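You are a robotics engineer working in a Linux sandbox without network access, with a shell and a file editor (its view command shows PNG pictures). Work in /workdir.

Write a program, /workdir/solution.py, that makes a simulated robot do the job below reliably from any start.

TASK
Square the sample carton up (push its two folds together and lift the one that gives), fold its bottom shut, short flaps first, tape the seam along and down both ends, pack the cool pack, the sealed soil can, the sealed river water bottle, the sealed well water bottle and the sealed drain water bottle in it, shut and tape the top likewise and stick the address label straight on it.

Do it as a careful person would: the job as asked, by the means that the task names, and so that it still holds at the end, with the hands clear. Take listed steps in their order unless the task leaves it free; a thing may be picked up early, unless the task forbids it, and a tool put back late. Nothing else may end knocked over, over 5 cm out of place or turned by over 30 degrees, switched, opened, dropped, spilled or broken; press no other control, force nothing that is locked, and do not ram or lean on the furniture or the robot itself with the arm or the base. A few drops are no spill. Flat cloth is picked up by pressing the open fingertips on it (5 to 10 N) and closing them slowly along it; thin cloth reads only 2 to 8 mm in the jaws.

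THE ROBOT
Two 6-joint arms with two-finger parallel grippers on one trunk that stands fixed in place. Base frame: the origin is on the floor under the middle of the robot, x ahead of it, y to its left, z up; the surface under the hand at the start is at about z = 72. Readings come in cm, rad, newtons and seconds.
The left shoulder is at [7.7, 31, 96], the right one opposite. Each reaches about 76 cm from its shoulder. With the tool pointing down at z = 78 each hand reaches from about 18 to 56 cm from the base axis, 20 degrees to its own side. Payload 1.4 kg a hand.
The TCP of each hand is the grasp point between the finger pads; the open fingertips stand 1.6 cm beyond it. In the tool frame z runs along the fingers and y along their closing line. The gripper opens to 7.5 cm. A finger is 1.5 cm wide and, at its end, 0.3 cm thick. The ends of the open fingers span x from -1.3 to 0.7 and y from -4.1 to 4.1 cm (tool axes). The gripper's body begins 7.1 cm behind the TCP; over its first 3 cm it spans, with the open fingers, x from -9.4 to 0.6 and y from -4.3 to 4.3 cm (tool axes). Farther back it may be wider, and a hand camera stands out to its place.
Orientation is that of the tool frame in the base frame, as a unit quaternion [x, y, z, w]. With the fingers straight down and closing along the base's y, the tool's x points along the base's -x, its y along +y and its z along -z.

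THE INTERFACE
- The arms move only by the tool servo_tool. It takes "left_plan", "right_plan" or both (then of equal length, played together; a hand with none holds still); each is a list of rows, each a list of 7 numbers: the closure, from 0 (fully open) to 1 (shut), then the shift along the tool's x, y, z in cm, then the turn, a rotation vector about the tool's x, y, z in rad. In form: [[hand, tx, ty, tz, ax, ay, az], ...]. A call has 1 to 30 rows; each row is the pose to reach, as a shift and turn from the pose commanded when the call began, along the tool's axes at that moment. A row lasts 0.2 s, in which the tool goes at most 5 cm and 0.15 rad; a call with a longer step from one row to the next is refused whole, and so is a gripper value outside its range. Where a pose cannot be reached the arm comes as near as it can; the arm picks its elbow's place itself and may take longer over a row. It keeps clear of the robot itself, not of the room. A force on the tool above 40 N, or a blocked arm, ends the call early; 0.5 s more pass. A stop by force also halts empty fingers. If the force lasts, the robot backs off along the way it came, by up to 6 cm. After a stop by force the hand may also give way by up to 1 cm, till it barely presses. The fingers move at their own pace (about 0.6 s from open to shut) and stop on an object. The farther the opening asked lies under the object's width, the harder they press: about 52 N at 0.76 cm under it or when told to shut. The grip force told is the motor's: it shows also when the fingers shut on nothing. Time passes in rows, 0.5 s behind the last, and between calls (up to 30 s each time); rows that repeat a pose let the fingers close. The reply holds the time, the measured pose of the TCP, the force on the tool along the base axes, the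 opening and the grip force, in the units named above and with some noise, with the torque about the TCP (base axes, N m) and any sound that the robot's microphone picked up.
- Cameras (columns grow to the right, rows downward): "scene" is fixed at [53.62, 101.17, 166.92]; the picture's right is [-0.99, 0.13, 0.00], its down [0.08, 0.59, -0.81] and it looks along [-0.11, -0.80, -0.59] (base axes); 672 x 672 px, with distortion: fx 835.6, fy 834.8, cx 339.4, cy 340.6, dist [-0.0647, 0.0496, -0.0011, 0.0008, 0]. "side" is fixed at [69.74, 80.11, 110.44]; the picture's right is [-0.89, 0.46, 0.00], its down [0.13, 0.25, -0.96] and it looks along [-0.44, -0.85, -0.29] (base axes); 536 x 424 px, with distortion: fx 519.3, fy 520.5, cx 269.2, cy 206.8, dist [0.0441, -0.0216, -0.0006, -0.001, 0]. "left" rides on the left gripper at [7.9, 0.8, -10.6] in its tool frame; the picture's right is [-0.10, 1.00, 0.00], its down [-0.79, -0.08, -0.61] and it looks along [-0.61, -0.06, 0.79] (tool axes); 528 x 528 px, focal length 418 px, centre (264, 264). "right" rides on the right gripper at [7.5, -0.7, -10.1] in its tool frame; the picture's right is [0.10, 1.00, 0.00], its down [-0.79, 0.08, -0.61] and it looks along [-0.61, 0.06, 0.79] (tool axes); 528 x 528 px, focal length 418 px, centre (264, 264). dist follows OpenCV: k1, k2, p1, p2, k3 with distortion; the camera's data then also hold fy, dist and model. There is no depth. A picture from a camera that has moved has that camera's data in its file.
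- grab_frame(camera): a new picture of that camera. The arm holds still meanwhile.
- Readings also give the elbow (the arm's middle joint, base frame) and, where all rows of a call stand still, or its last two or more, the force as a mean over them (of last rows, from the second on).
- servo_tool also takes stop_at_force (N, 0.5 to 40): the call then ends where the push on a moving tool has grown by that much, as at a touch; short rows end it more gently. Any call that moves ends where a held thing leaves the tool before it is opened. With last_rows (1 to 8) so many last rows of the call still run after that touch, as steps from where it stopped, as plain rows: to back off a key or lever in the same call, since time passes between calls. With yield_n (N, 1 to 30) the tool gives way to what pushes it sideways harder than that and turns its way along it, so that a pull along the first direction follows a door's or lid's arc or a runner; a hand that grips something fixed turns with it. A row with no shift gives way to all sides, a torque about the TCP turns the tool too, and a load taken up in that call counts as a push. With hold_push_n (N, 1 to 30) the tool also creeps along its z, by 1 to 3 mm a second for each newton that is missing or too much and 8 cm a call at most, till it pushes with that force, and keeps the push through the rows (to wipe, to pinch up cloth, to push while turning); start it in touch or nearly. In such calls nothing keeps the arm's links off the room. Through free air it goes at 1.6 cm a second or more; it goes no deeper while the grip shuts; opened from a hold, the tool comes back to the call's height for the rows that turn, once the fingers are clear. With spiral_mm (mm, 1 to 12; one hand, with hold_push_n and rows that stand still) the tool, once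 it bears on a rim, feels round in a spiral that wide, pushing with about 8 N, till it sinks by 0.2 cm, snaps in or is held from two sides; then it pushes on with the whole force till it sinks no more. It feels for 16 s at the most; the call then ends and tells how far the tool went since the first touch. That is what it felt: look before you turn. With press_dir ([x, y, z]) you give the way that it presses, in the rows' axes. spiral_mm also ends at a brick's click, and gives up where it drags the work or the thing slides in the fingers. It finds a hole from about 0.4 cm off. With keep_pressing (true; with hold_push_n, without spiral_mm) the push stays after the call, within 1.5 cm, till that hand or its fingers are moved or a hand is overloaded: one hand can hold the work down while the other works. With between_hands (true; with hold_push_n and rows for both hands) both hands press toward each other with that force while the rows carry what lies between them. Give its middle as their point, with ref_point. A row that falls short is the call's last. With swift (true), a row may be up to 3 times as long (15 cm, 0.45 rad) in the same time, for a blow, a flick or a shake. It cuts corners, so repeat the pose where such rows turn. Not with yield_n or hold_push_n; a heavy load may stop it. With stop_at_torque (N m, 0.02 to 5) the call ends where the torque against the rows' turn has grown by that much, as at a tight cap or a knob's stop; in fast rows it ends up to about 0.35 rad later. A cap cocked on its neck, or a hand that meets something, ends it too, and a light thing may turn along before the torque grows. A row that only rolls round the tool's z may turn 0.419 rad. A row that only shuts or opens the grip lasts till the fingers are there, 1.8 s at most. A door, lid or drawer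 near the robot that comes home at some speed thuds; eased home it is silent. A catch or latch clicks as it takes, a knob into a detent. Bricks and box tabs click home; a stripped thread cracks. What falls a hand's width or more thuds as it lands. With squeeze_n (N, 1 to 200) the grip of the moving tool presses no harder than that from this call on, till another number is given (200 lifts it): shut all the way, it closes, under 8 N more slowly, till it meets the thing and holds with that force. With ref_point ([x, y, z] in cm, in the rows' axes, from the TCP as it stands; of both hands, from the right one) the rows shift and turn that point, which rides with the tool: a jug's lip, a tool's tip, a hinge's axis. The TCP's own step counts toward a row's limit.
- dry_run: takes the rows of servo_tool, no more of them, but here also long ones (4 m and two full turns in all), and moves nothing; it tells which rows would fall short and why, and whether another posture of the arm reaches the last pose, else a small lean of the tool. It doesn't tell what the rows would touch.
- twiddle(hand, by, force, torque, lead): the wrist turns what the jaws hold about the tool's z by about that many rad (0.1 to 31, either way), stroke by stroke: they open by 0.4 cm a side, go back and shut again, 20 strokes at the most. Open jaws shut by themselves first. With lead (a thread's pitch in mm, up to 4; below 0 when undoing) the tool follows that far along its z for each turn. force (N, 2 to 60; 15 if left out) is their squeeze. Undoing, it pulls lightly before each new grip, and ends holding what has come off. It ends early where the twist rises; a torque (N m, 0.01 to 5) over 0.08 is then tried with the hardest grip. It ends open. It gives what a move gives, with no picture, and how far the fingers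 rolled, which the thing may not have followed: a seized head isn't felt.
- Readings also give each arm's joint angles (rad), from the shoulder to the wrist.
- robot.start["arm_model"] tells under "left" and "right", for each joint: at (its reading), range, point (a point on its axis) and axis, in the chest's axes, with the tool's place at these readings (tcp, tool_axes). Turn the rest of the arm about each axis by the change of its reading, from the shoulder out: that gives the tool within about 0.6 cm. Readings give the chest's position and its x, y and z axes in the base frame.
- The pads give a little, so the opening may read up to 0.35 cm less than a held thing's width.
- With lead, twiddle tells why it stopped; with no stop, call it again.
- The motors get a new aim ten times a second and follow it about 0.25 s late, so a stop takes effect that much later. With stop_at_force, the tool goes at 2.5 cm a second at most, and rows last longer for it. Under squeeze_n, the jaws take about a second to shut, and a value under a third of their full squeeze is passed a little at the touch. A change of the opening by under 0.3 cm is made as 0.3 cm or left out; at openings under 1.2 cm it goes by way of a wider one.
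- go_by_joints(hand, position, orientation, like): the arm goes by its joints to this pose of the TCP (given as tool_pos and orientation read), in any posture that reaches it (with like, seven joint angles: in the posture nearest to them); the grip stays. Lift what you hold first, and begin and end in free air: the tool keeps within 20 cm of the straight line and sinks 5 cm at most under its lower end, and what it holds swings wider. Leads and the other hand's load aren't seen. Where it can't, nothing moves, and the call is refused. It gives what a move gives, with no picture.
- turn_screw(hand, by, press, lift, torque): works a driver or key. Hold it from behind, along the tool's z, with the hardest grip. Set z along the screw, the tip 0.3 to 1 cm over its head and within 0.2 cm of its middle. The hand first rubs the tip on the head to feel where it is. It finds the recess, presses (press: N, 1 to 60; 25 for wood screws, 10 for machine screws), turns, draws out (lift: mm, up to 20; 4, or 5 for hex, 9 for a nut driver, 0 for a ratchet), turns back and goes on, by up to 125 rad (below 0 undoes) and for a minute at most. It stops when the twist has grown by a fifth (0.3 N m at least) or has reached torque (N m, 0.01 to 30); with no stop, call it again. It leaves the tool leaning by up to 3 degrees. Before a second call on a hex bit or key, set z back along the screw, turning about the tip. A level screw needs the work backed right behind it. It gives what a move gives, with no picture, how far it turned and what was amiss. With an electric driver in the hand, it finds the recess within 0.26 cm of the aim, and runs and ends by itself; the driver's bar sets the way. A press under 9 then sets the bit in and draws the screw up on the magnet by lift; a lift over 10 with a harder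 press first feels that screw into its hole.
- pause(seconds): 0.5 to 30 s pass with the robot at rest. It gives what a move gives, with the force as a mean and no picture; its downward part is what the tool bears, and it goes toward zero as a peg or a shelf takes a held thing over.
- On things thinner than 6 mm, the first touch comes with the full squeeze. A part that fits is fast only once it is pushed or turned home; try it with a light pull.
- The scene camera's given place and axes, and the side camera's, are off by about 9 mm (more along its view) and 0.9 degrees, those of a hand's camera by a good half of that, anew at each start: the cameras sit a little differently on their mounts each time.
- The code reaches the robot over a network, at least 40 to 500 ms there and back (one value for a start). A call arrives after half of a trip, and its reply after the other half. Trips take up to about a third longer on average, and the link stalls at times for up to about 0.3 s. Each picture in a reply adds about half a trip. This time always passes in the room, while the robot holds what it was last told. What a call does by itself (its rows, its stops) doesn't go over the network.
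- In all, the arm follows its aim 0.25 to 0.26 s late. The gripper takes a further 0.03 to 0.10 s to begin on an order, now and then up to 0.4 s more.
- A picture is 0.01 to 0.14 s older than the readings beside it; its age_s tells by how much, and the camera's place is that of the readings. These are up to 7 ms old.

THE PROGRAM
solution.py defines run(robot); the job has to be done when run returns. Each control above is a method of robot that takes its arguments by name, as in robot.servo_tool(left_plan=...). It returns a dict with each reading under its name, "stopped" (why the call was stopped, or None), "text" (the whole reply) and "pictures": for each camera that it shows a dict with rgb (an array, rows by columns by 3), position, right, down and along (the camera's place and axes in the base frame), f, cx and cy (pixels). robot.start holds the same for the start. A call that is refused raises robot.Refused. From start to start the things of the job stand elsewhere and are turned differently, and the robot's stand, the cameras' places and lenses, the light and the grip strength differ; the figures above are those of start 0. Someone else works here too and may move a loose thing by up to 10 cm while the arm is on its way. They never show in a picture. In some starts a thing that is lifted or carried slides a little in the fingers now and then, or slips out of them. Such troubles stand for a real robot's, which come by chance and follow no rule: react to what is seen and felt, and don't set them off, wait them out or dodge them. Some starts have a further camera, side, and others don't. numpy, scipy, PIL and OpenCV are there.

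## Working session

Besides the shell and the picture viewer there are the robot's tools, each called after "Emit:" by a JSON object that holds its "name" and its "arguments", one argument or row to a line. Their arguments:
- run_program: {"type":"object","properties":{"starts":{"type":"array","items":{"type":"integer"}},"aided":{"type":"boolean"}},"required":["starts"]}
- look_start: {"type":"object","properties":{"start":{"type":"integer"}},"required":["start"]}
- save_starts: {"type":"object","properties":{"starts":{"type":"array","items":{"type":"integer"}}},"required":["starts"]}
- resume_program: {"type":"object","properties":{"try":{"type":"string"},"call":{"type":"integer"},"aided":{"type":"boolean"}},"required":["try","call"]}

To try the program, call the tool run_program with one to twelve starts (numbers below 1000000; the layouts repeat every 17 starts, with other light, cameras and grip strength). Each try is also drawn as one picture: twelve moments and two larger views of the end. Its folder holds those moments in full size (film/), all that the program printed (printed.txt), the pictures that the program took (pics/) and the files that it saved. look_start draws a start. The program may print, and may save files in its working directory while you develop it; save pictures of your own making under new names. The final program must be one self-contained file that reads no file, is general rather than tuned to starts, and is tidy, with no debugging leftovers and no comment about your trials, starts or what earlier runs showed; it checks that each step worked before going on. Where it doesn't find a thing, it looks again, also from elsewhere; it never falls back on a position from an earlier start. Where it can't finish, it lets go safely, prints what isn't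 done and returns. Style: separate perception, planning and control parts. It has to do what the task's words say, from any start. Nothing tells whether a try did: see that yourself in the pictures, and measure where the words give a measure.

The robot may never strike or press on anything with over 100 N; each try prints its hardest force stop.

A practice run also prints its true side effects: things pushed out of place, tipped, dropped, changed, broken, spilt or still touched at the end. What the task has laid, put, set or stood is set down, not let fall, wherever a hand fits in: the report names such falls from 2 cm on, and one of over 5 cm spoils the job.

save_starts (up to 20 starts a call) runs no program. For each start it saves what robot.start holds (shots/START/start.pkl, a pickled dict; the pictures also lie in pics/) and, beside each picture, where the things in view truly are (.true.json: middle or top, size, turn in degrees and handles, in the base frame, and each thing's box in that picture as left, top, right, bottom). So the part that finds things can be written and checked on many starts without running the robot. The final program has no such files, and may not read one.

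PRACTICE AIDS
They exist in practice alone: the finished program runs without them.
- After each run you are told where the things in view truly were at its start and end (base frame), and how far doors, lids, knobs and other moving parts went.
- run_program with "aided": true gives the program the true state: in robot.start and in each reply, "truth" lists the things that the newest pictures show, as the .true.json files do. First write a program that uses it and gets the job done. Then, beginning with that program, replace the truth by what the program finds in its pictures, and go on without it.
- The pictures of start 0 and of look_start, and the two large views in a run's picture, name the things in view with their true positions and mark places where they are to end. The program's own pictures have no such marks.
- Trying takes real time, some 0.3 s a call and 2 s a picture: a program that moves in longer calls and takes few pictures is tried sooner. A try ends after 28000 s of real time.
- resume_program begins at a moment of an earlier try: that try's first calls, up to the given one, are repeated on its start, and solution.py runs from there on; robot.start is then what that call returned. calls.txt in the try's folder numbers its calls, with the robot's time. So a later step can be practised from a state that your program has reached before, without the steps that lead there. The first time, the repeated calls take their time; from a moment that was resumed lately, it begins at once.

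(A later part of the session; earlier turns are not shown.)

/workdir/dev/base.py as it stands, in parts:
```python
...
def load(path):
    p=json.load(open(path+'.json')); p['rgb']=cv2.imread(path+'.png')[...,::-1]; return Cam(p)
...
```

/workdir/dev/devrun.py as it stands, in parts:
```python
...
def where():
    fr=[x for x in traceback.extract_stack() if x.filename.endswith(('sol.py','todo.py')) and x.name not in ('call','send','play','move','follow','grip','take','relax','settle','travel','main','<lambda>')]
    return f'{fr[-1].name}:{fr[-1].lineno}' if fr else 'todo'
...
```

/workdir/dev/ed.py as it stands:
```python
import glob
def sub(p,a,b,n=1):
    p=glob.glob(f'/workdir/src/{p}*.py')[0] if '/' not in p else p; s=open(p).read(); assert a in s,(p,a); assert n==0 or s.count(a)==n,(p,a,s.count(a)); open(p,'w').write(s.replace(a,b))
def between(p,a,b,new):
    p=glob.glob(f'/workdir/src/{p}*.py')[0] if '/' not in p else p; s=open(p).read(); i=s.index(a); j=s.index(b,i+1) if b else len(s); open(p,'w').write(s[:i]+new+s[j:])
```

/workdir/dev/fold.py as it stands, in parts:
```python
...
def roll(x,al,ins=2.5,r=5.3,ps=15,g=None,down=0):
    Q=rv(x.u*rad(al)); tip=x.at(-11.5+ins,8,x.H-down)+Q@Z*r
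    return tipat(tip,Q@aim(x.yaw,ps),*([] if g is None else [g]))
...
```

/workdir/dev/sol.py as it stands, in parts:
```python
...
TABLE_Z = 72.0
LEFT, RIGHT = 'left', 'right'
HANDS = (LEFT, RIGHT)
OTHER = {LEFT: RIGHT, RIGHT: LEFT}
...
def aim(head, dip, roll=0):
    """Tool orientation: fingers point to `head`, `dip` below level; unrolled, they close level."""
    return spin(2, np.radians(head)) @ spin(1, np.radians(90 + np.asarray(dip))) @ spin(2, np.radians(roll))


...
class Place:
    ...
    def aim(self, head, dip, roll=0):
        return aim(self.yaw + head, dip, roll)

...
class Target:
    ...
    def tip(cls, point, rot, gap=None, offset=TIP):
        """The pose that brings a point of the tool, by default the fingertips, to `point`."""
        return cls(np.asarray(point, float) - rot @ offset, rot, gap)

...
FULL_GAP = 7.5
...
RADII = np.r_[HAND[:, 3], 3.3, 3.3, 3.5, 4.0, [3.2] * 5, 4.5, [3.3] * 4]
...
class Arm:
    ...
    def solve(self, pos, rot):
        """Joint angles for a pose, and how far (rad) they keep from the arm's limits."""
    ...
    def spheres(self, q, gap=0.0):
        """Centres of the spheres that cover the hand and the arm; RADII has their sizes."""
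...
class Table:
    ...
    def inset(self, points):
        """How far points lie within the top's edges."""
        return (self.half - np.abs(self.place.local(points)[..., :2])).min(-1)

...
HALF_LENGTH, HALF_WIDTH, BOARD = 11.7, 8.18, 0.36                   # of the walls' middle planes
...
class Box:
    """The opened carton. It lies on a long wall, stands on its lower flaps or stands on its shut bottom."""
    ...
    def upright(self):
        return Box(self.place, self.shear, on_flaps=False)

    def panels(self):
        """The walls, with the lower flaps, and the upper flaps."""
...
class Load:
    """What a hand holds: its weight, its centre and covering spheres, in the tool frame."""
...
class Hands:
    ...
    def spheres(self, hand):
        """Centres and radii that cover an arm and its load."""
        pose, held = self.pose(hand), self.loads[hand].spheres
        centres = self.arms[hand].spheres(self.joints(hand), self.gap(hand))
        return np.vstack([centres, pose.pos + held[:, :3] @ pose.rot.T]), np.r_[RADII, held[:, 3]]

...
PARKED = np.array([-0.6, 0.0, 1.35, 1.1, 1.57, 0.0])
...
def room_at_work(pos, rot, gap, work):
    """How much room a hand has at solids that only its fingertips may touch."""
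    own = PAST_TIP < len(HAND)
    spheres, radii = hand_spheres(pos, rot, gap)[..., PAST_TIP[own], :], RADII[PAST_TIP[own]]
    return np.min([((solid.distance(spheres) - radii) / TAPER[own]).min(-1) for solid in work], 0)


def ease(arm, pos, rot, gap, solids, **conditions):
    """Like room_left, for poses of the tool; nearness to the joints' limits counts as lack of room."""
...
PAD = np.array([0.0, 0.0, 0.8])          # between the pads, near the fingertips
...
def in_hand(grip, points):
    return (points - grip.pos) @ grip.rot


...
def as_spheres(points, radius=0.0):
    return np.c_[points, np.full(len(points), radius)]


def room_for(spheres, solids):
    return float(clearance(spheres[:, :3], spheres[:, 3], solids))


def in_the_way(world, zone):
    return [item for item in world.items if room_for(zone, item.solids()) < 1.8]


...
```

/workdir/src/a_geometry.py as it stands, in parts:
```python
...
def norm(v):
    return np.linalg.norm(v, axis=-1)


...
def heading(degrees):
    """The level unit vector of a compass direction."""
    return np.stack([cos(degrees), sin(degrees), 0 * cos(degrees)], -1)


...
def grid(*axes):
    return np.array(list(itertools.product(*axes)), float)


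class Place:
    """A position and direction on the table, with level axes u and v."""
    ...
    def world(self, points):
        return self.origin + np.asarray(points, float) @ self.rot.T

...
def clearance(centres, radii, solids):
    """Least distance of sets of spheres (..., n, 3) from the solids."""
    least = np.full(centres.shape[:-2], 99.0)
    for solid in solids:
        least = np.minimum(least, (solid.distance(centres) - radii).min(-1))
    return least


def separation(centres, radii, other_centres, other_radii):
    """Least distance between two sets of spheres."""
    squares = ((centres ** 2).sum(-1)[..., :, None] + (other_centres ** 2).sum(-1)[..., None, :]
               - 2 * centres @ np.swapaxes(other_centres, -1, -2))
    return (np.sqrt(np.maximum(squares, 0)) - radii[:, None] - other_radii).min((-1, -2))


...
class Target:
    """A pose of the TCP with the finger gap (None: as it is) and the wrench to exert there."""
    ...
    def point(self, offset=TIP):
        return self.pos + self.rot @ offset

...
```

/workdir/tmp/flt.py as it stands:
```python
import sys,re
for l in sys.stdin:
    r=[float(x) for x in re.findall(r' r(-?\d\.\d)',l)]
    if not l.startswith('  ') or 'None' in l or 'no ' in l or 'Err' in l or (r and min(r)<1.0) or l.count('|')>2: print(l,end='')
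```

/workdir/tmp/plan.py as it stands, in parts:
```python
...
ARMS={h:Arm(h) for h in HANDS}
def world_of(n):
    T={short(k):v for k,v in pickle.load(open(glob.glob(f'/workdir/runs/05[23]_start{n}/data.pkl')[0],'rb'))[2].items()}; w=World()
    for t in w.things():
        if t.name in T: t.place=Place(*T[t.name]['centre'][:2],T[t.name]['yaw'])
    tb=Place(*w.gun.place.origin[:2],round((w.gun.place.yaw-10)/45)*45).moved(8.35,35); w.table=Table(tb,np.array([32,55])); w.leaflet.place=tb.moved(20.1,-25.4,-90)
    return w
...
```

View /workdir/tmp/z.png

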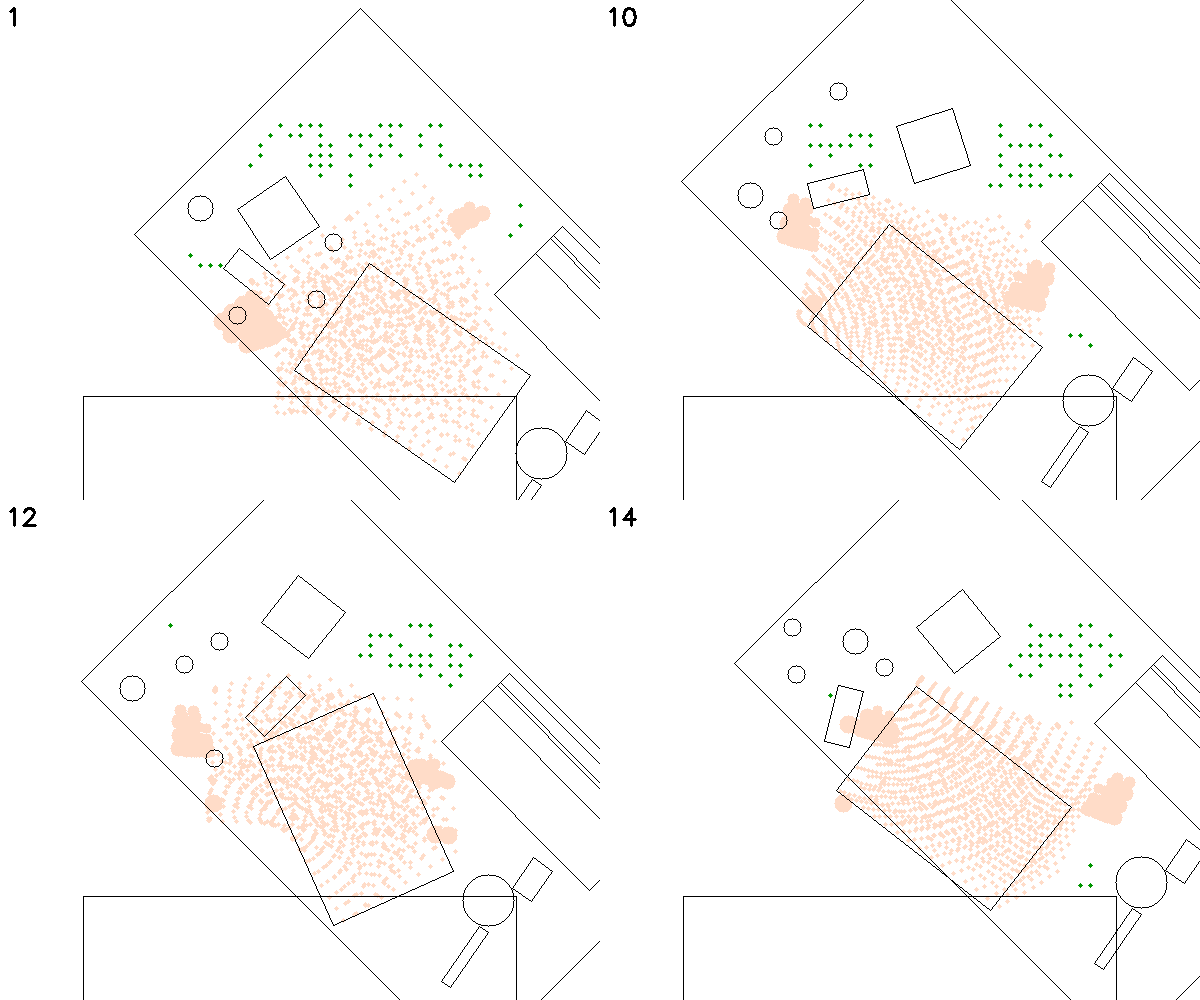

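```bash
cd /workdir; cat > src/h_items.py <<'E'


# ---- carrying the items

DIPS = np.array([90, 100, 110, 80, 72, 64, 56, 48, 40, 31])
HEADS = np.arange(0, 360, 20)
GRIP_SLACK = 1.8                         # how much wider than an item the fingers open
EXTRA_CARRY = 0.6                        # the room (cm) that one more carry is worth
NO_SPHERES = np.zeros((0, 4))
SLOTS = {'cool pack': (0, 0, 0), 'soil can': (0, 0, 2.4), 'river water bottle': (-9.2, 0, 0),
         'well water bottle': (9.2, 0, 0), 'drain water bottle': (0, -5.5, 0)}


def at_item(item, foot, head, dip):
    """The open hand at an item, over this point of its foot."""
    return Target.tip(foot + (item.grip_height + PAD[2]) * Z, aim(head, dip), item.width + GRIP_SLACK, PAD)


def item_load(item, grip):
    points = item.place.world(grid((-item.reach, 0, item.reach), (0,), np.linspace(0.3, 0.8, 2) * item.height))
    return Load(item.weight, in_hand(grip, points.mean(0)), as_spheres(in_hand(grip, points), item.width / 2))


def rate_grips(arms, hand, item, feet, heads, solids, work=(), able=True):
    """The room for a hand at an item and over it, for each foot point, heading and dip."""
    rot = aim(np.asarray(heads, float)[:, None], DIPS)
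    pos = np.asarray(feet)[:, None, None] + (item.grip_height + PAD[2]) * Z - rot @ PAD
    rot, room = np.broadcast_to(rot, pos.shape + (3,)), np.where(able, 2.5, -9.0) + 0 * pos[..., 0]
    other = arms[OTHER[hand]].spheres(PARKED, FULL_GAP)[::4], RADII[::4] + 4
    for lift in (0, 4, 8, 19) if work else (0, 9):
        able = room > -1
        poses = pos[able] + lift * Z, rot[able], item.width + (1.2 if work else GRIP_SLACK)
        room[able] = np.minimum(room[able], ease(arms[hand], *poses, solids, other=other))
        if work:
            room[able] = np.minimum(room[able], 1 + room_at_work(*poses, work))
    return room - np.abs(DIPS - 90) / 150


class Goal:
    """Where an item may be set down: foot points, headings, and each hand's room for them at each dip."""

    def __init__(self, feet, heads, rooms, in_box=False):
        self.feet, self.heads, self.rooms, self.in_box = feet, heads, rooms, in_box


def table_goal(world, arms, item, zone, near, solids=()):
    """Spots on the table that are clear of a zone, the better the nearer to a point."""
    feet = grid(np.arange(18, 74, 2), np.arange(-50, 60, 2), [TABLE_Z])
    feet, radius = feet[world.table.inset(feet) > 3], item.width / 2 + 0.4
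    points = feet[:, None, None] + heading(HEADS)[:, None] * np.unique([-item.reach, 0, item.reach])[:, None]
    solids, low = [*world.solids(item), *solids], zone[zone[:, 2] - zone[:, 3] < TABLE_Z + item.height + 1.8]
    free = (world.table.inset(points).min(-1) > radius + 1) & (clearance(points + Z, radius, solids) > 1.8)
    for index in np.flatnonzero(free.any(1)) if len(low) else ():
        free[index] &= separation(points[index, ..., :2], np.full(points.shape[2], radius), low[:, :2], low[:, 3]) > 2
    order = [index for index in norm(feet - near).argsort() if free[index].any()]
    order = order[:120:2] + order[120::6]
    detour = norm(feet[order] - near)[:, None, None] / 60
    return Goal(feet[order], HEADS, {hand: rate_grips(arms, hand, item, feet[order], HEADS, solids,
                                                      able=free[order, :, None]) - detour for hand in HANDS})


def box_goal(world, arms, item):
    """An item's slot in the box."""
    box, (u, v, height) = world.carton, SLOTS[item.name]
    feet, heads = [box.place.at(u, v, BOARD * 2 + height)], box.place.yaw + np.arange(0, 360, 180 if item.period else 15)
    work = box.panels() + [solid for other in world.packed for solid in other.solids()]
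    return Goal(feet, heads, {hand: rate_grips(arms, hand, item, feet, heads, world.solids(item, box), work)
                              for hand in HANDS}, True)


class Carry:
    """How a hand takes an item and sets it down: at the same dip, so that the item stays upright."""

    def __init__(self, item, hand, dip, shift, pick_head, foot, set_head, merit):
        self.item, self.hand, self.dip, self.shift, self.merit = item, hand, dip, shift, merit
        self.turned = pick_head - item.place.yaw
        self.foot, self.set_head, self.final = foot, set_head, True

    def pick(self):
        head = self.item.place.yaw + self.turned
        return at_item(self.item, self.item.place.origin + self.shift * heading(head), head, self.dip)

    def setting(self):
        return at_item(self.item, self.foot + self.shift * heading(self.set_head), self.set_head, self.dip)

    def sweep(self, arms):
        """The spheres of the arm while it takes the item."""
        pick, arm = self.pick(), arms[self.hand]
        centres = arm.spheres(arm.solve(pick.pos + np.outer((0, 4), Z), pick.rot)[0], pick.gap).reshape(-1, 3)
        return np.c_[centres, np.resize(RADII, len(centres))]

    def blockers(self, world, arms):
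        return [other for other in world.items
                if other is not self.item and room_for(self.sweep(arms), other.solids()) < 0.6]


def plan_carry(world, arms, item, goal, pinned):
    """The best single carry to a goal. Other items may have to give way first, but not the pinned ones."""
    best, fixed = None, world.solids(item, *(other for other in world.items if other not in pinned))
    takes = grid((0,), HEADS) if not item.period else grid(
        (0,) if goal.in_box else (0, -item.reach), item.place.yaw + np.array([0, 180]))
    for hand in HANDS if len(goal.feet) else ():
        sets = goal.rooms[hand].reshape(-1, len(DIPS))
        for shift, head in takes:
            at = [item.place.origin + shift * heading(head)], [head]
            bare, amid = (rate_grips(arms, hand, item, *at, solids)[0, 0] for solids in (fixed, world.solids(item)))
            for dip in np.flatnonzero(np.minimum(bare, sets.max(0)) > -0.8):
                foot, turn_to = np.unravel_index(sets[:, dip].argmax(), goal.rooms[hand].shape[:2])
                carry = Carry(item, hand, DIPS[dip], shift, head, goal.feet[foot], goal.heads[turn_to], 0)
                count = len(carry.blockers(world, arms))
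                rooms = np.array([(bare if count else amid)[dip], sets[:, dip].max()])
                carry.merit = 0.8 * rooms.min() + 0.1 * rooms.sum() + shift / 12 - 1.3 * EXTRA_CARRY * count
                if not best or carry.merit > best.merit:
                    best = carry
    return best


def plan_bringing(world, arms, item, goal, pinned=()):
    """The next carry that brings an item to a goal: at once, or to a spot where it can be taken better."""
    if not len(goal.feet):
        return None
    direct, ends = plan_carry(world, arms, item, goal, pinned), {hand: goal.rooms[hand].max((0, 1)) for hand in HANDS}
    if direct and direct.merit > np.max(list(ends.values())) - EXTRA_CARRY:
        return direct
    spots = table_goal(world, arms, item, NO_SPHERES, (item.place.origin + world.carton.place.at(-20, -15)) / 2)
    onward = np.max([np.minimum(spots.rooms[hand], ends[hand]) for hand in HANDS], (0, 3), initial=-9)
    onward = np.maximum(onward, np.minimum(spots.rooms[LEFT][..., 0], 0))
    onward = np.maximum(onward, np.roll(onward, len(HEADS) // 2, 1)) if item.period else onward.max(1, keepdims=True)
    spots.rooms = {hand: np.minimum(rooms, onward[..., None]) + 0.1 * (rooms - 2) for hand, rooms in spots.rooms.items()}
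    relay = plan_carry(world, arms, item, spots, pinned)
    if not relay or (direct and direct.merit > relay.merit - EXTRA_CARRY):
        return direct
    relay.final = False
    return relay

E
dev/build; cd tmp; cat > p8.py <<'E'
from plan import *
LAY={**pickle.load(open('lay_0.pkl','rb')),**pickle.load(open('lay_9.pkl','rb'))}
def bring(w,i,goal_of,zone,box,pinned=(),tag=''):
    for k in range(5):
        c=plan_bringing(w,ARMS,i,goal_of(),pinned)
        if c is None: print('  ',tag,i.name[:5],'None'); return False
        B=c.blockers(w,ARMS)
        if B and len(pinned)<2:
            z=np.vstack([zone,c.sweep(ARMS)])
            if not bring(w,B[0],lambda:table_goal(w,ARMS,B[0],z,B[0].place.origin,box.solids()),z,box,(*pinned,i),tag+'>'): return False
            continue
        print('  ',tag,i.name[:5],f'{c.hand[0]} r{c.merit:.1f} dip{c.dip} s{c.shift:.0f} {c.set_head:.0f} {c.foot[:2]}',c.final); N[0]+=1
        i.place=Place(*c.foot[:2],c.set_head-c.turned); i.place.origin[2]=c.foot[2]
        if c.final: return True
    print('  no end')
for n in map(int,sys.argv[1:]):
    w=world_of(n); F,W,zone=LAY[n]; box=Box(W,90).upright(); t0=time.time(); print(n,W.numbers); N=[0]
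    for k in range(7):
        if not in_the_way(w,zone): break
        i=in_the_way(w,zone)[0]
        if not bring(w,i,lambda:table_goal(w,ARMS,i,zone,i.place.origin,box.solids()),zone,box,tag='park'): break
    w.carton=box
    for i in list(w.items):
        bring(w,i,lambda:box_goal(w,ARMS,i),NO_SPHERES,box,tag='pack'); w.packed.append(i); w.items.remove(i)
    print('total t%.0f'%(time.time()-t0),N)
E
(python3 -u p8.py 0 1 2 3 4 5 6 7 8 > a.txt 2>&1 &); python3 -u p8.py 9 10 11 12 13 14 15 16 > b.txt 2>&1; sleep 35; sed -i 's/min(r)<1.0/min(r)<0.5/' flt.py; cat a.txt b.txt | python3 flt.py
```

```text
0 [ 40. -14. -76.]
total t4 [9]
1 [ 38. -16. -76.]
   park cool  r r0.3 dip48 s-3 60 [62. -6.] True
total t10 [13]
2 [ 40. -18. -76.]
total t6 [11]
3 [ 40. -18. -76.]
   park soil  r r0.4 dip48 s0 0 [ 70. -26.] True
total t9 [13]
4 [ 40. -14. -76.]
total t8 [12]
5 [ 40. -18. -76.]
total t9 [12]
6 [ 40. -16. -76.]
total t5 [9]
7 [ 40.  -8. -76.]
total t13 [12]
8 [ 40. -18. -76.]
total t6 [10]
9 [ 42. -14. -76.]
total t6 [9]
10 [ 40. -10. -76.]
   pack drain None
total t8 [10]
11 [ 40. -20. -76.]
total t9 [13]
12 [ 40. -10. -76.]
total t7 [12]
13 [ 40. -14. -76.]
total t12 [14]
14 [ 40. -16. -76.]
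total t7 [12]
15 [ 42. -12. -76.]
total t5 [15]
16 [ 40. -16. -76.]
total t6 [10]
```

```bash
cd /workdir/dev; python3 - <<'E'
from ed import *
sub('h_',"48, 40, 31])","48, 40, 31, 22])")
E
./build; cd ../tmp; python3 p8.py 10 15; python3 -c "
from plan import *
for n in range(17):
    w=world_of(n); print(n,[round(norm(i.place.origin[:2]-[6,30])) for i in w.items],end=' ')"
```

```text
10 [ 40. -10. -76.]
   park> well  l r2.2 dip64 s0 0 [62. 24.] True
   park cool  l r2.1 dip64 s0 0 [46. 20.] False
   park cool  l r1.9 dip48 s0 0 [66. 10.] True
   pack cool  l r1.4 dip48 s0 340 [38. 12.] False
   pack cool  r r1.5 dip90 s0 104 [ 40. -10.] True
   pack soil  l r2.2 dip90 s0 40 [34. 10.] False
   pack soil  r r2.1 dip90 s0 -76 [ 40. -10.] True
   pack river l r2.0 dip48 s0 0 [44. 16.] False
   pack river r r2.1 dip31 s0 104 [37.8 -1.1] True
   pack well  l r1.5 dip31 s0 269 [ 42.2 -18.9] True
   pack drain l r1.4 dip22 s0 280 [36. 10.] False
   pack drain r r1.5 dip90 s0 -1 [ 34.7 -11.3] True
total t8 [12]
15 [ 42. -12. -76.]
   park cool  r r1.7 dip56 s0 40 [ 64. -20.] True
   park cool  r r2.3 dip56 s0 40 [ 64. -20.] True
   park cool  r r2.3 dip56 s0 40 [ 64. -20.] True
   park cool  r r2.3 dip56 s0 40 [ 64. -20.] True
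   park cool  r r2.3 dip56 s0 40 [ 64. -20.] True
   park cool  r r2.3 dip56 s0 40 [ 64. -20.] True
   park cool  r r2.3 dip56 s0 40 [ 64. -20.] True
   pack cool  r r1.8 dip56 s0 0 [ 50. -36.] False
   pack cool  r r2.2 dip90 s0 104 [ 42. -12.] True
   pack soil  l r2.2 dip90 s0 20 [30.  8.] False
   pack soil  r r2.1 dip90 s0 -76 [ 42. -12.] True
   pack river r r2.1 dip31 s0 104 [39.8 -3.1] True
   pack well  l r1.5 dip31 s0 -61 [ 44.2 -20.9] True
   pack drain l r1.2 dip90 s0 20 [32.  8.] False
   pack drain r r1.2 dip80 s0 14 [ 36.7 -13.3] True
total t6 [15]
0 [42, 52, 43, 52, 62] 1 [40, 48, 31, 44, 55] 2 [50, 64, 60, 52, 70] 3 [41, 47, 55, 56, 63] 4 [47, 61, 72, 52, 41] 5 [43, 40, 52, 49, 44] 6 [48, 57, 63, 71, 68] 7 [26, 41, 51, 42, 55] 8 [51, 51, 70, 65, 63] 9 [51, 38, 29, 40, 30] 10 [54, 50, 62, 45, 73] 11 [45, 47, 37, 34, 61] 12 [54, 52, 57, 40, 62] 13 [57, 66, 53, 45, 60] 14 [49, 64, 62, 64, 55] 15 [36, 37, 43, 67, 29] 16 [49, 57, 58, 46, 66] 
```

```bash
cd /workdir/runs; for r in 018 029 030; do echo "== $r"; cat ${r}_start7/exp_copy.py; done; cat ../dev/fold.py
```

```text
== 018
from ctl import *
def main(b):
    c,u,v=geo(b)
    A=c-11.5*u; B=c+11.5*u
    RR=lambda t: frame(-u*math.sin(rad(t))-Z*math.cos(rad(t)),x=-v)
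    def arc(th,dz,r=16): return B+r*math.cos(rad(th))*u+(0.3+r*math.sin(rad(th))+dz)*Z
    b.move(right=[tipat(arc(100,0,15),RR(38)),tipat(arc(110,0,15),RR(38))],v=.6,hold=1); fresh(b,0)
    b.move(right=[tipat(arc(t,0,15.8),RR(38)) for t in (100,90,80,70,60,50)],v=1,hold=1); fresh(b,0)
    b.move(right=[tipat(arc(42,0,17.5),RR(38)),tipat(arc(40,0,21),RR(38))],v=1,hold=1); fresh(b,0)
    b.move(left=[(b.cmd['left'][0]-3*u+2*Z,None),(b.cmd['left'][0]-8*u+18*Z,None)],right=[(b.cmd['right'][0]+2*u+2*Z,None),(b.cmd['right'][0]+4*u+8*Z,None)],v=2,hold=1); fresh(b,0)
    b.look('side'); b.look('scene'); fresh(b); print(tube(b))
== 029
from ctl import *
def main(b):
    c=np.array([48.35,3.15,72]); a,s=-77.3,-38.5; E=2
    def P(c,a,s,z,g=None,ps=65):
        return {h:tipat(c+k*11.3*D(a)+(k*E-1)*D(s)+z*Z,aim(s,ps),*([g] if g is not None else [])) for h,k in (('left',-1),('right',1))}
    b.move(**P(c,a,s,28,ps=42)); b.move(**P(c,a,s,23.8,ps=52),v=1,hold=1); b.move(**P(c,a,s,23.8,1,ps=52),hold=3); fresh(b)
    c2=np.array([42,2,72.])
    for k,a2,s2 in ((.5,-75,-10),(1,-78,12),(1,-106,38),(1,-84,14)):
        b.move(**P(c+(c2-c)*k,a2,s2,23.9,ps=52),v=1,w=.08,hold=1); fresh(b,0)
    c=c2; u=D(-80); v=D(10); H=17.7
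    def S(al,r=6.3,up=0,gap=0,ps=52,tilt=0,hands=HANDS):
        o={}
        for h,k in (('left',-1),('right',1)):
            R=rv(v*k*rad(tilt))@aim(10,ps)
            tip=c+k*(11.5-r*math.sin(rad(al)))*u+(k*E-1)*v+(H+up+r*math.cos(rad(al)))*Z
            if h in hands: o[h]=tipat(tip,R,1-gap/7.5,off=TIP+[0,-k*gap/2,0])
        return o
    def where():
        s=''
        for h,k in (('left',-1),('right',1)):
            p,R=b.pose(h); t=p+R@(TIP+[0,-k*b.gap(h)/2,0])-c; x=11.5-k*t@u; z=t[2]-H; s+=f' r{math.hypot(x,z):.1f} a{math.degrees(math.atan2(x,z)):.0f} v{t@v:.1f} |'
        print('   ',s)
    b.move(**S(15),hold=1); fresh(b); where()
    for al,g,t in ((25,3,5),(42,3.8,16),(58,3.8,25),(72,3.8,32)):
        track(b,S(al,gap=g,tilt=t),gain=.9); fresh(b); where()
    b.look('side')
    b.move(**S(45,up=.5,tilt=30,gap=3.8),v=.7,hold=1); b.move(**S(30,up=7,tilt=30,gap=3.8),v=1,hold=1); b.look('scene'); fresh(b)
== 030
from fold import *
def main(b):
    x=Box([42,2],-80,17.7); u,v=x.u,x.v
    hold={'right':tipat(x.at(11.3,1,23.6),aim(12,52))}
    def S(al,r=6.1,up=0,gap=0,tilt=0): return tipat(arc(x,-u,11.5,al,r,3,up),rv(-v*rad(tilt))@aim(10,55),1-gap/7.5,off=TIP+[0,gap/2,0])
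    b.move(left=S(12),**hold,hold=1); fresh(b)
    for al,g,t in ((22,2.5,0),(34,3.5,4),(46,3.8,8),(58,3.8,12),(70,3.8,15)):
        track(b,{'left':S(al,gap=g,tilt=t),**hold},gain=.85); fresh(b); polar(b,'left',x,-u,11.5,TIP+[0,g/2,0])
    b.move(left=[S(45,up=.5,tilt=15,gap=3.8),S(30,up=7,tilt=15,gap=3.8)],**hold,v=.8,hold=1); fresh(b)
    x=box_truth(b,17.7)
    short_flap(b,'left',x,hold,als=(45,60,75,90,105,120,135))
    b.look('side')
from ctl import *
class Box:
    def __init__(s,c,yaw,H): s.c=np.array([c[0],c[1],72.]); s.yaw=yaw; s.u=D(yaw); s.v=D(yaw+90); s.H=H
    def at(s,a,b,z): return s.c+a*s.u+b*s.v+z*Z
def box_truth(b,H):
    c,a,s=tube(b); y=ang(a); y=(y+180)%180-180; x=Box(c,y,H); print('   box',x.c[:2],round(y,1),'shear',round((ang(s)-ang(a))%180)); return x
def arc(x,n,half,al,r,side=0,up=0):
    """point on a flap whose wall has outward normal n"""
    return x.c+n*(half-r*math.sin(rad(al)))+np.cross(Z,n)*side+(x.H+up+r*math.cos(rad(al)))*Z
def polar(b,h,x,n,half,off=TIP):
    p,R=b.pose(h); t=p+R@off-x.c; a=half-t@n; z=t[2]-x.H; print(f'     {h[0]} r{math.hypot(a,z):.1f} a{math.degrees(math.atan2(a,z)):.0f} s{t@np.cross(Z,n):.1f}')
def short_flap(b,h,x,other=None,als=(0,15,30,45,60,75,90,105,120,135),r=6.2,side=0,turn=0,ps=(45,65,75)):
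    k=-1 if h=='left' else 1; n=k*x.u; head=ang(-n)
    def P(al,r=r,up=0): return tipat(arc(x,n,11.5,al,r,side,up),aim(head+np.interp(al,[0,90],[turn,0]),np.interp(al,[0,90,135],ps)),1)
    a0=als[0]-25
    b.move(**{h:[P(a0,up=5),P(a0)]},hold=1)
    for al in als:
        track(b,{h:P(al),**(other or {})},gain=.85); fresh(b); polar(b,h,x,n,11.5)
    b.move(**{h:[P(a) for a in (110,90,70)]+[P(60,up=7)]},v=1,hold=1); fresh(b)
SKI=np.array([-4.95,0,-1.2])
def ski(x,a,side,z,tilt=31.6,lean=0):
    t=rad(tilt); R=rv(x.u*rad(lean))@frame(-Z*math.cos(t)-x.u*math.sin(t),x=-x.u)
    return tipat(x.at(a,side,z),R,1,off=SKI)
def roll(x,al,ins=2.5,r=5.3,ps=15,g=None,down=0):
    Q=rv(x.u*rad(al)); tip=x.at(-11.5+ins,8,x.H-down)+Q@Z*r
    return tipat(tip,Q@aim(x.yaw,ps),*([] if g is None else [g]))
def roll2(x,k,al,ins=2.5,r=6.,ps=10,g=None,down=0):
    """k=+1 far flap, -1 near flap"""
    Q=rv(k*x.u*rad(al)); tip=x.at(-11.5+ins,8*k,x.H-down)+Q@Z*r
    return tipat(tip,Q@aim(x.yaw,ps),*([] if g is None else [g]))
```

```bash
cd /workdir/runs; for r in 004 020 021; do echo "== $r"; cat ${r}_start7/exp_copy.py 2>/dev/null; done; echo; cat 004_start7/log.txt 2>/dev/null | cut -c1-200 | tail -32
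```

```text
== 004
from ctl import *
def main(b):
    c=b.truth['carton']; a=math.radians(c['yaw']); u=np.array([math.cos(a),math.sin(a),0]); v=np.cross(Z,u); c=np.array(c['centre']); c[2]=72
    A=c-11.5*u; B=c+11.5*u; C=c+27.5*u
    t=math.radians(38)
    RL=frame(u*math.sin(t)-Z*math.cos(t),x=-v); RR=frame(-u*math.sin(t)-Z*math.cos(t),x=-v)
    b.joints('left',*tipat(A-2*u+10*Z,RL)); b.joints('right',*tipat(C+2*u+10*Z,RR))
    b.move(left=(None,None,1),right=(None,None,1),hold=3)
    b.move(left=tipat(A-2*u+1*Z,RL),right=tipat(C+2*u+1*Z,RR),v=1.5,hold=2)
    b.look('left'); b.look('right')
    for z in (0.5,0,-0.4): b.move(left=tipat(A-2*u+z*Z,RL),right=tipat(C+2*u+z*Z,RR),hold=3)
    b.move(left=tipat(A-2*u+0*Z,RL),right=tipat(C+2*u+0*Z,RR),hold=3)
    b.move(left=tipat(A+0*u,RL),right=tipat(C-0*u,RR),v=.3,hold=3); show(b,0)
    b.look('left'); b.look('right')
    b.move(left=tipat(A+0.5*u,RL),right=tipat(C-.5*u,RR),v=.3,hold=3); show(b,0)
    for th in (10,20,35,50,65,80,90):
        r=15.0
        b.move(left=tipat(A+0.5*u,RL),right=tipat(B+r*(u*math.cos(math.radians(th))+Z*math.sin(math.radians(th))),RR),v=.5,hold=2); show(b,0)
        if th in (20,50,90): b.look('scene'); b.look('side')
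== 020
from ctl import *
def main(b):
    c,u,v=geo(b); h='right'
    k=np.array(b.truth['carton back wall']['centre']); H=k[2]-72
    R=lambda psi: frame(v*math.cos(rad(psi))-Z*math.sin(rad(psi)),x=u)
    Q=k-9*v
    ap=[tipat(Q-4*v+9*Z,R(45),.2),tipat(Q-3.5*v+1.5*Z,R(45)),tipat(Q-.5*v-.5*Z,R(45))]
    E=np.array([42,0,72.])-6*v+((Q-c)@u-5.5)*u*0+5.5*u   # under the tip at the end of the lift
    def at(th,back): # back: how far the foot has been dragged
        foot=(Q+22*v)*[1,1,0]+72*Z; foot=foot+(E-foot)*back; t=rad(th)
        return foot+(-22*math.cos(t)+H*math.sin(t))*v+(22*math.sin(t)+H*math.cos(t))*Z
    lift=[tipat(at(th,k),R(ps)) for th,k,ps in ((15,.15,45),(30,.4,45),(45,.7,50),(60,1,62),(70,1,68),(80,1,72),(90,1,75))]
    b.move(left=(b.cmd['left'][0]+[0,8,12],None))
    b.move(right=(b.cmd['right'][0]+[-8,-3,4],None,.2))
    b.joints(h,*ap[0][:2]); b.move(right=ap[1:],v=1.2,hold=1); b.look('side'); b.look('right'); fresh(b)
    b.close(h,1); b.look('side'); fresh(b)
    for p in lift: b.move(right=p,v=1.2,hold=1); fresh(b)
    b.look('side'); b.close(h,.4); b.look('side'); fresh(b); print(tube(b))
== 021
from ctl import *
def main(b):
    p,R=b.cmd['right']; v=D(17)
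    b.move(right=[(p+2.5*v,aim(17,68,-90)),(p+1.5*v+2*Z,aim(17,62,-90)),(p-2*v+7*Z,aim(17,55,-90))],v=1,hold=1); b.look('scene'); fresh(b)
    c,a,s=tube(b); c[2]=72; a,s=ang(a),ang(s); print(c,a,s)
    def P(c,a,s,z,g=None,ps=65):
        o={}
        for h,k in (('left',-1),('right',1)): o[h]=tipat(c+k*11.5*D(a)-k*1.5*D(s)+z*Z,aim(s,ps),*([g] if g is not None else []))
        return o
    b.move(left=(None,None,.35),right=(None,None,.35))
    for h in HANDS: b.joints(h,*P(c,a,s,28.5,ps=48)[h])
    b.move(**P(c,a,s,22.5),v=1,hold=1); b.look('side'); fresh(b,0)
    b.move(**P(c,a,s,22.5,1),hold=3); fresh(b)
    c2=np.array([42,2,72.])
    for k,a2,s2 in ((.5,-75,-10),(1,-78,12),(1,-95,30),(1,-115,42),(1,-95,25),(1,-78,12)):
        b.move(**P(c+(c2-c)*k,a2,s2,22.8),v=1,w=.08,hold=1); fresh(b,0)
        if a2==-115: b.look('scene')
    b.look('side'); b.move(**P(c2,-78,-8,22.6),v=1,hold=1); b.move(**P(c2,-78,-8,22.6,.3),hold=2); b.look('scene'); fresh(b)

#12 pic left 
#13 pic right 
#14 t18.5  L p[32.14 25.66 73.02] d[-0.15  0.26 -0.24] a[0.2 0.9 0.3] F[0.9 2.2 0. ] gap0.0 
#14 t18.5  R p[ 46.62 -12.55  73.93] d[ 0.65 -0.39  0.67] a[-0.2 -1.3 -0.2] F[ 3.5 -0.9  2.2] gap0.0 
   T carton [36.4, 14.0, 72.2] yaw -70.0 tilt 0 | rw=2 bw=178 lw=2
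#15 t20.8  L p[32.14 25.65 73.02] d[-0.15  0.25 -0.24] a[0.2 0.9 0.3] F[0.4 3.4 1.1] gap0.0 
#15 t20.8  R p[ 46.37 -12.54  74.76] d[ 0.65 -1.06 -1.11] a[-0.8 -1.1 -0.2] F[ 4.9 -2.2 -2.1] gap0.0 
   T carton [36.4, 14.0, 72.4] yaw -70.0 tilt 1 | rw=2 bw=178 lw=2
#16 t23.1  L p[32.13 25.66 73.02] d[-0.16  0.26 -0.24] a[0.2 0.9 0.3] F[-0.2  3.8  0.9] gap0.0 
#16 t23.1  R p[ 46.28 -12.34  77.25] d[ 0.79 -1.5  -1.14] a[-1.3 -1.8 -0.3] F[ 5.9 -3.3 -1.6] gap0.0 
   T carton [36.4, 14.0, 73.1] yaw -70.0 tilt 5 | rw=2 bw=178 lw=2
#17 pic scene 
#18 pic side 
#19 t26.3  L p[32.12 25.7  73.01] d[-0.17  0.3  -0.25] a[0.3 0.9 0.3] F[-0.7  4.9  2.2] gap0.0 
#19 t26.3  R p[ 46.26 -11.71  80.52] d[ 1.39 -2.57 -1.34] a[-2.9 -2.8 -0.8] F[ 4.1 -6.3 -0.5] gap0.0 
   T carton [36.3, 14.2, 74.0] yaw -70.0 tilt 9 | rw=2 bw=178 lw=2
#20 t29.0  L p[32.09 25.79 72.99] d[-0.2   0.39 -0.27] a[0.4 1.2 0.5] F[-1.1  5.9  2.9] gap0.0 
#20 t29.0  R p[ 46.44 -10.73  83.44] d[ 2.48 -4.07 -1.31] a[-5.  -4.9 -1.6] F[ 4.4 -9.8  0.9] gap0.0 
   T carton [36.3, 14.4, 74.9] yaw -70.0 tilt 14 | rw=2 bw=178 lw=2
#21 pic scene 
#22 pic side 
#23 t32.2  L p[32.02 25.95 72.92] d[-0.27  0.55 -0.34] a[1.1 1.2 0.6] F[-0.4  4.7  1.5] gap0.0 
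#23 t32.2  R p[44.58 -5.82 86.51] d[ 1.75 -2.27 -0.35] a[-2.7 -3.4 -1.5] F[ 2.8 -5.8  3.9] gap0.0 
   T carton [36.3, 14.3, 72.2] yaw -70.0 tilt 0 | rw=55 bw=125 lw=55
#24 t34.9  L p[32.02 25.95 72.92] d[-0.27  0.55 -0.34] a[1.1 1.2 0.6] F[-0.1  4.   1. ] gap0.0 
#24 t34.9  R p[42.84 -0.99 89.01] d[ 1.29 -0.94  0.98] a[ 0.4 -2.2 -1.4] F[ 1.5 -3.5  4. ] gap0.0 
   T carton [36.3, 14.2, 72.3] yaw -70.0 tilt 1 | rw=76 bw=104 lw=76
#25 t37.2  L p[32.02 25.94 72.92] d[-0.27  0.54 -0.34] a[1.1 1.2 0.6] F[-0.2  3.6  0.4] gap0.0 
#25 t37.2  R p[41.65  2.12 89.5 ] d[ 0.99 -0.28  1.24] a[ 1.8 -2.  -0.9] F[ 1.  -1.9  2.9] gap0.0 
   T carton [36.2, 14.2, 72.3] yaw -71.0 tilt 1 | rw=89 bw=91 lw=89
#26 pic scene 
#27 pic side 
```

```bash
cd /workdir/runs; for r in 031 033 036; do echo "== $r"; cat ${r}_start7/exp_copy.py; done; grep -v "pic" 033_start7/log.txt | cut -c1-170 | tail -42
```

```text
== 031
from fold import *
def main(b):
    x=box_truth(b,17.7); u,v=x.u,x.v; U=x.yaw
    RL=aim(U,35); b.move(left=[tipat(x.at(-15,0,27),RL),tipat(x.at(-14,0,16),RL),tipat(x.at(-11.9,0,16),RL)],hold=1)
    back={'left':tipat(x.at(-11.8,0,16),RL)}
    b.close('right',.6); b.move(right=(b.cmd['right'][0]+6*Z,None)); fresh(b)
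    short_flap(b,'right',x,back,als=(10,25,40,55,70,85,100,115,130,140),turn=-25,ps=(45,62,72))
    b.look('side'); fresh(b); x=box_truth(b,18.1); u,v=x.u,x.v; U=x.yaw
    b.move(left=[tipat(x.at(-16,0,17),RL),tipat(x.at(-16,3,30),RL)],right=(b.cmd['right'][0]+8*u+2*Z,aim(45,45)))
    RR=aim(U+90+45,50); b.move(right=[tipat(x.at(8,-10,30),RR),tipat(x.at(0,-10.5,28),RR),tipat(x.at(0,-10.5,16.5),RR),tipat(x.at(0,-8.4,16.5),RR)],hold=1)
    back={'right':tipat(x.at(0,-8.3,16.5),RR)}
    def P(al,r=6.3,up=0): return tipat(arc(x,v,8,al,r,0,up),aim(U+15,55),1)
    b.move(left=[P(-25,up=6),P(-25)],hold=1)
    for al in (5,15,25,35,45,55,70):
        track(b,{'left':P(al),**back},gain=.85); fresh(b); polar(b,'left',x,v,8)
    b.look('side'); b.look('scene')
== 033
from fold import *
def main(b):
    x=box_truth(b,18.1); u,v=x.u,x.v; U=x.yaw; H=x.H
    b.move(left=[(b.cmd['left'][0]-3*u,None),roll(x,0,ins=-4,g=.3)])
    b.joints('right',*ski(x,0,-2.6,H+9)[:2])
    b.move(right=ski(x,0,-2.6,H+5),hold=1); b.look('side')
    for z in (3,1.2,-.3,-.5): track(b,{'right':ski(x,0,-2.6,H+z)},gain=.85); fresh(b)
    hold={'right':ski(x,0,-2.6,H-.5)}
    b.move(left=roll(x,0),v=1,hold=1); b.look('side'); b.close('left',1); fresh(b)
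    for al in (12,24,36,46): track(b,{'left':roll(x,al,down=.7),**hold},gain=.6); fresh(b)
    b.look('side'); b.look('scene')
    b.move(right=ski(x,0,-3,H+11),v=1,hold=1); fresh(b)
    for al in (58,70): track(b,{'left':roll(x,al,down=.7)},gain=.6); fresh(b)
    b.look('side')
    b.move(left=roll(x,45),hold=1); b.close('left',.65); b.move(left=roll(x,42,ins=-3),v=1,hold=1); fresh(b); b.look('scene')
== 036
from fold import *
def main(b):
    x=box_truth(b,18.1); u,v=x.u,x.v; U=x.yaw; H=x.H
    b.move(left=[roll2(x,1,30,ins=-4),roll2(x,-1,0,ins=-4,g=.4)],v=3,w=.14)
    track(b,{'left':roll2(x,-1,0,ins=-2)}); b.move(left=(b.cmd['left'][0]+4.5*u,None),v=1,hold=1); b.close('left',1); fresh(b)
    b.move(left=[loaded('left',roll2(x,-1,al),-4*Z,M=-u*m) for al,m in ((0,.1),(15,.35),(30,.4),(45,.4),(60,.4),(78,.4))],v=.6,w=.08,hold=2); fresh(b); b.look('side')
    x=box_truth(b,18.1); u,v=x.u,x.v; U=x.yaw
    b.move(left=roll2(x,-1,42),hold=1); b.close('left',.65); b.move(left=roll2(x,-1,40,ins=-3),v=1,hold=1); fresh(b)
    x=box_truth(b,18.1); u,v=x.u,x.v; U=x.yaw
    def N(n,al): return -n*math.cos(rad(al))-Z*math.sin(rad(al))
    def P(al,r=6.,up=0,a=1): return tipat(arc(x,-v,8,al,r,a,up+.2),aim(U+135,45),1)
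    def L(al,up=0,r=5.9,g=4.2,a=3): return tipat(arc(x,v,8,al,r,a,up+.2),aim(U,35),1-g/7.5,off=TIP+[0,g/2,0])
    b.move(right=(b.cmd['right'][0]+6*u,None)); b.joints('right',*P(15,up=6)[:2])
    b.move(left=[(b.cmd['left'][0]+7*Z,aim(U,40),1),L(20,4,g=0),L(25,g=0)],right=[P(15,up=6),P(20,up=3),P(25)],hold=1); b.look('side')
    for al,f in ((40,1),(55,3),(70,5),(90,8)):
        g=np.interp(al,[70,90],[0,0])
        b.move(left=loaded('left',L(al,g=g),f*N(v,al)),right=loaded('right',P(al),f*N(-v,al)),v=.6,hold=1); fresh(b); polar(b,'left',x,v,8); polar(b,'right',x,-v,8)
    b.look('side')
    b.move(left=[loaded('left',L(90),-8*Z),loaded('left',L(90),-16*Z)],v=.4,hold=2); fresh(b)
    b.move(right=[P(90),P(80,up=8,a=6)],v=1,hold=1); fresh(b); b.look('side'); b.look('left')
resumed 031 92 t 163.1 163.1
   box [43.  -1.3] -71.1 shear 87
#93  L p44.8,17.2,96.1 d-0.3,-0.2,0.2 a1 F-1,0,1 g5.3 
#94 joints R p39.0,2.5,100.0 d-0.0,0.1,-0.6 a1 F-0,-1,-0 g0.0 
#95  R p38.8,2.4,96.5 d-0.1,-0.1,-0.2 a1 F3,2,0 g0.0 
#97  R p39.1,2.5,94.8 d-0.0,-0.0,-0.0 a1 F1,0,0 g0.0 
   T [35.1, -3.5, 85.1] yaw -71.0 tilt 90 | Bb=-2 Bw=93 Fb=-1 Ft=0 Lb=63 Lt=-1 Lw=87 Rb=58 Rw=87
#98  R p39.0,2.6,93.7 d0.1,0.2,0.8 a1 F1,0,4 g0.0 
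   T [35.1, -3.6, 85.1] yaw -71.0 tilt 90 | Bb=-2 Bw=93 Fb=-1 Ft=0 Lb=69 Lt=-1 Lw=87 Rb=64 Rw=87
#99  R p39.1,2.8,92.4 d0.1,0.5,1.7 a3 F0,-0,3 g0.0 
   T [35.1, -3.6, 85.1] yaw -71.0 tilt 90 | Bb=-2 Bw=93 Fb=-2 Ft=0 Lb=80 Lt=-1 Lw=87 Rb=73 Rw=87
#100  R p39.0,2.7,91.9 d0.2,0.7,2.1 a3 F-0,-0,4 g0.0 
   T [35.1, -3.6, 85.1] yaw -71.0 tilt 90 | Bb=-2 Bw=92 Fb=-1 Ft=0 Lb=84 Lt=-1 Lw=88 Rb=77 Rw=88
#101  L p46.8,11.4,95.9 d-0.4,0.2,-0.0 a0 F-2,0,0 g5.3 
#103 grip L p47.1,11.5,95.9 d-0.0,0.3,0.0 a1 F-2,0,0 g0.3 
   T [35.0, -3.7, 85.1] yaw -71.0 tilt 90 | Bb=3 Bw=92 Fb=-1 Ft=1 Lb=84 Lt=-1 Lw=88 Rb=77
#104  L p46.4,11.1,95.7 d0.4,0.4,0.7 a2 F1,2,3 g0.3 | R p39.1,2.5,91.8 d0.3,0.4,1.8 a2 F-1,-1,3 g0.0 
   T [35.1, -4.1, 85.1] yaw -72.0 tilt 90 | Bb=13 Bw=90 Fb=-1 Ft=0 Lb=86 Lt=-1 Lw=90 Rb=78
#105  L p45.3,10.6,95.5 d0.6,0.4,1.2 a4 F2,4,8 g0.3 | R p39.0,2.4,91.7 d0.2,0.2,1.7 a2 F0,0,3 g0.0 
   T [34.9, -4.5, 85.1] yaw -73.0 tilt 89 | Bb=22 Bw=88 Fb=-1 Ft=1 Lb=86 Lt=-1 Lw=91 Rb=79 Rw=92
#106  L p44.4,10.2,95.6 d0.8,0.3,2.2 a6 F2,6,10 g0.6 | R p38.7,2.5,91.8 d-0.2,0.1,1.6 a2 F1,-1,2 g0.0 
   T [34.6, -4.7, 85.1] yaw -73.0 tilt 88 | Bb=27 Bw=88 Fb=-1 Ft=0 Lb=87 Lt=-1 Lw=92 Rb=80 Rw=92
#107  L p43.2,9.5,93.5 d0.5,-0.2,1.4 a2 F1,2,3 g0.3 | R p39.1,2.5,91.4 d0.0,0.2,1.2 a1 F-2,-1,2 g0.0 
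   T [35.4, -5.3, 85.2] yaw -71.0 tilt 90 | Bb=50 Bw=88 Fb=-1 Ft=1 Lb=89 Lt=-1 Lw=92 Rb=85
#110  R p38.7,2.3,101.8 d0.1,0.0,-0.9 a1 F0,-1,-1 g0.0 
   T [35.4, -5.3, 85.2] yaw -71.0 tilt 90 | Bb=50 Bt=1 Bw=88 Fb=-1 Ft=1 Lb=89 Lt=-1 Lw=92 Rb=85
#111  L p42.6,9.5,92.7 d0.4,-0.3,1.0 a2 F1,-0,3 g0.3 
   T [35.4, -5.3, 85.2] yaw -71.0 tilt 90 | Bb=60 Bt=1 Bw=88 Fb=-1 Ft=1 Lb=89 Lt=-1 Lw=92 Rb=86
#112  L p42.0,9.5,91.6 d0.2,-0.2,0.8 a2 F-0,0,2 g0.3 
   T [35.4, -5.2, 85.2] yaw -71.0 tilt 89 | Bb=71 Bt=1 Bw=88 Fb=-1 Ft=0 Lb=89 Lt=-1 Lw=92 Rb=88
#114  L p43.2,9.9,93.9 d-0.1,-0.0,-0.3 a0 F-1,-2,-0 g0.3 
#115 grip L p43.2,10.0,94.0 d-0.1,0.1,-0.3 a0 F-0,-0,-1 g2.7 
#116  L p41.9,15.0,94.3 d0.2,-0.2,-0.1 a0 F1,-1,-1 g2.7 
   T [35.2, -5.2, 85.1] yaw -70.0 tilt 90 | Bb=33 Bw=88 Fb=-1 Lb=88 Lt=-1 Lw=92 Rb=82 Rw=92
```

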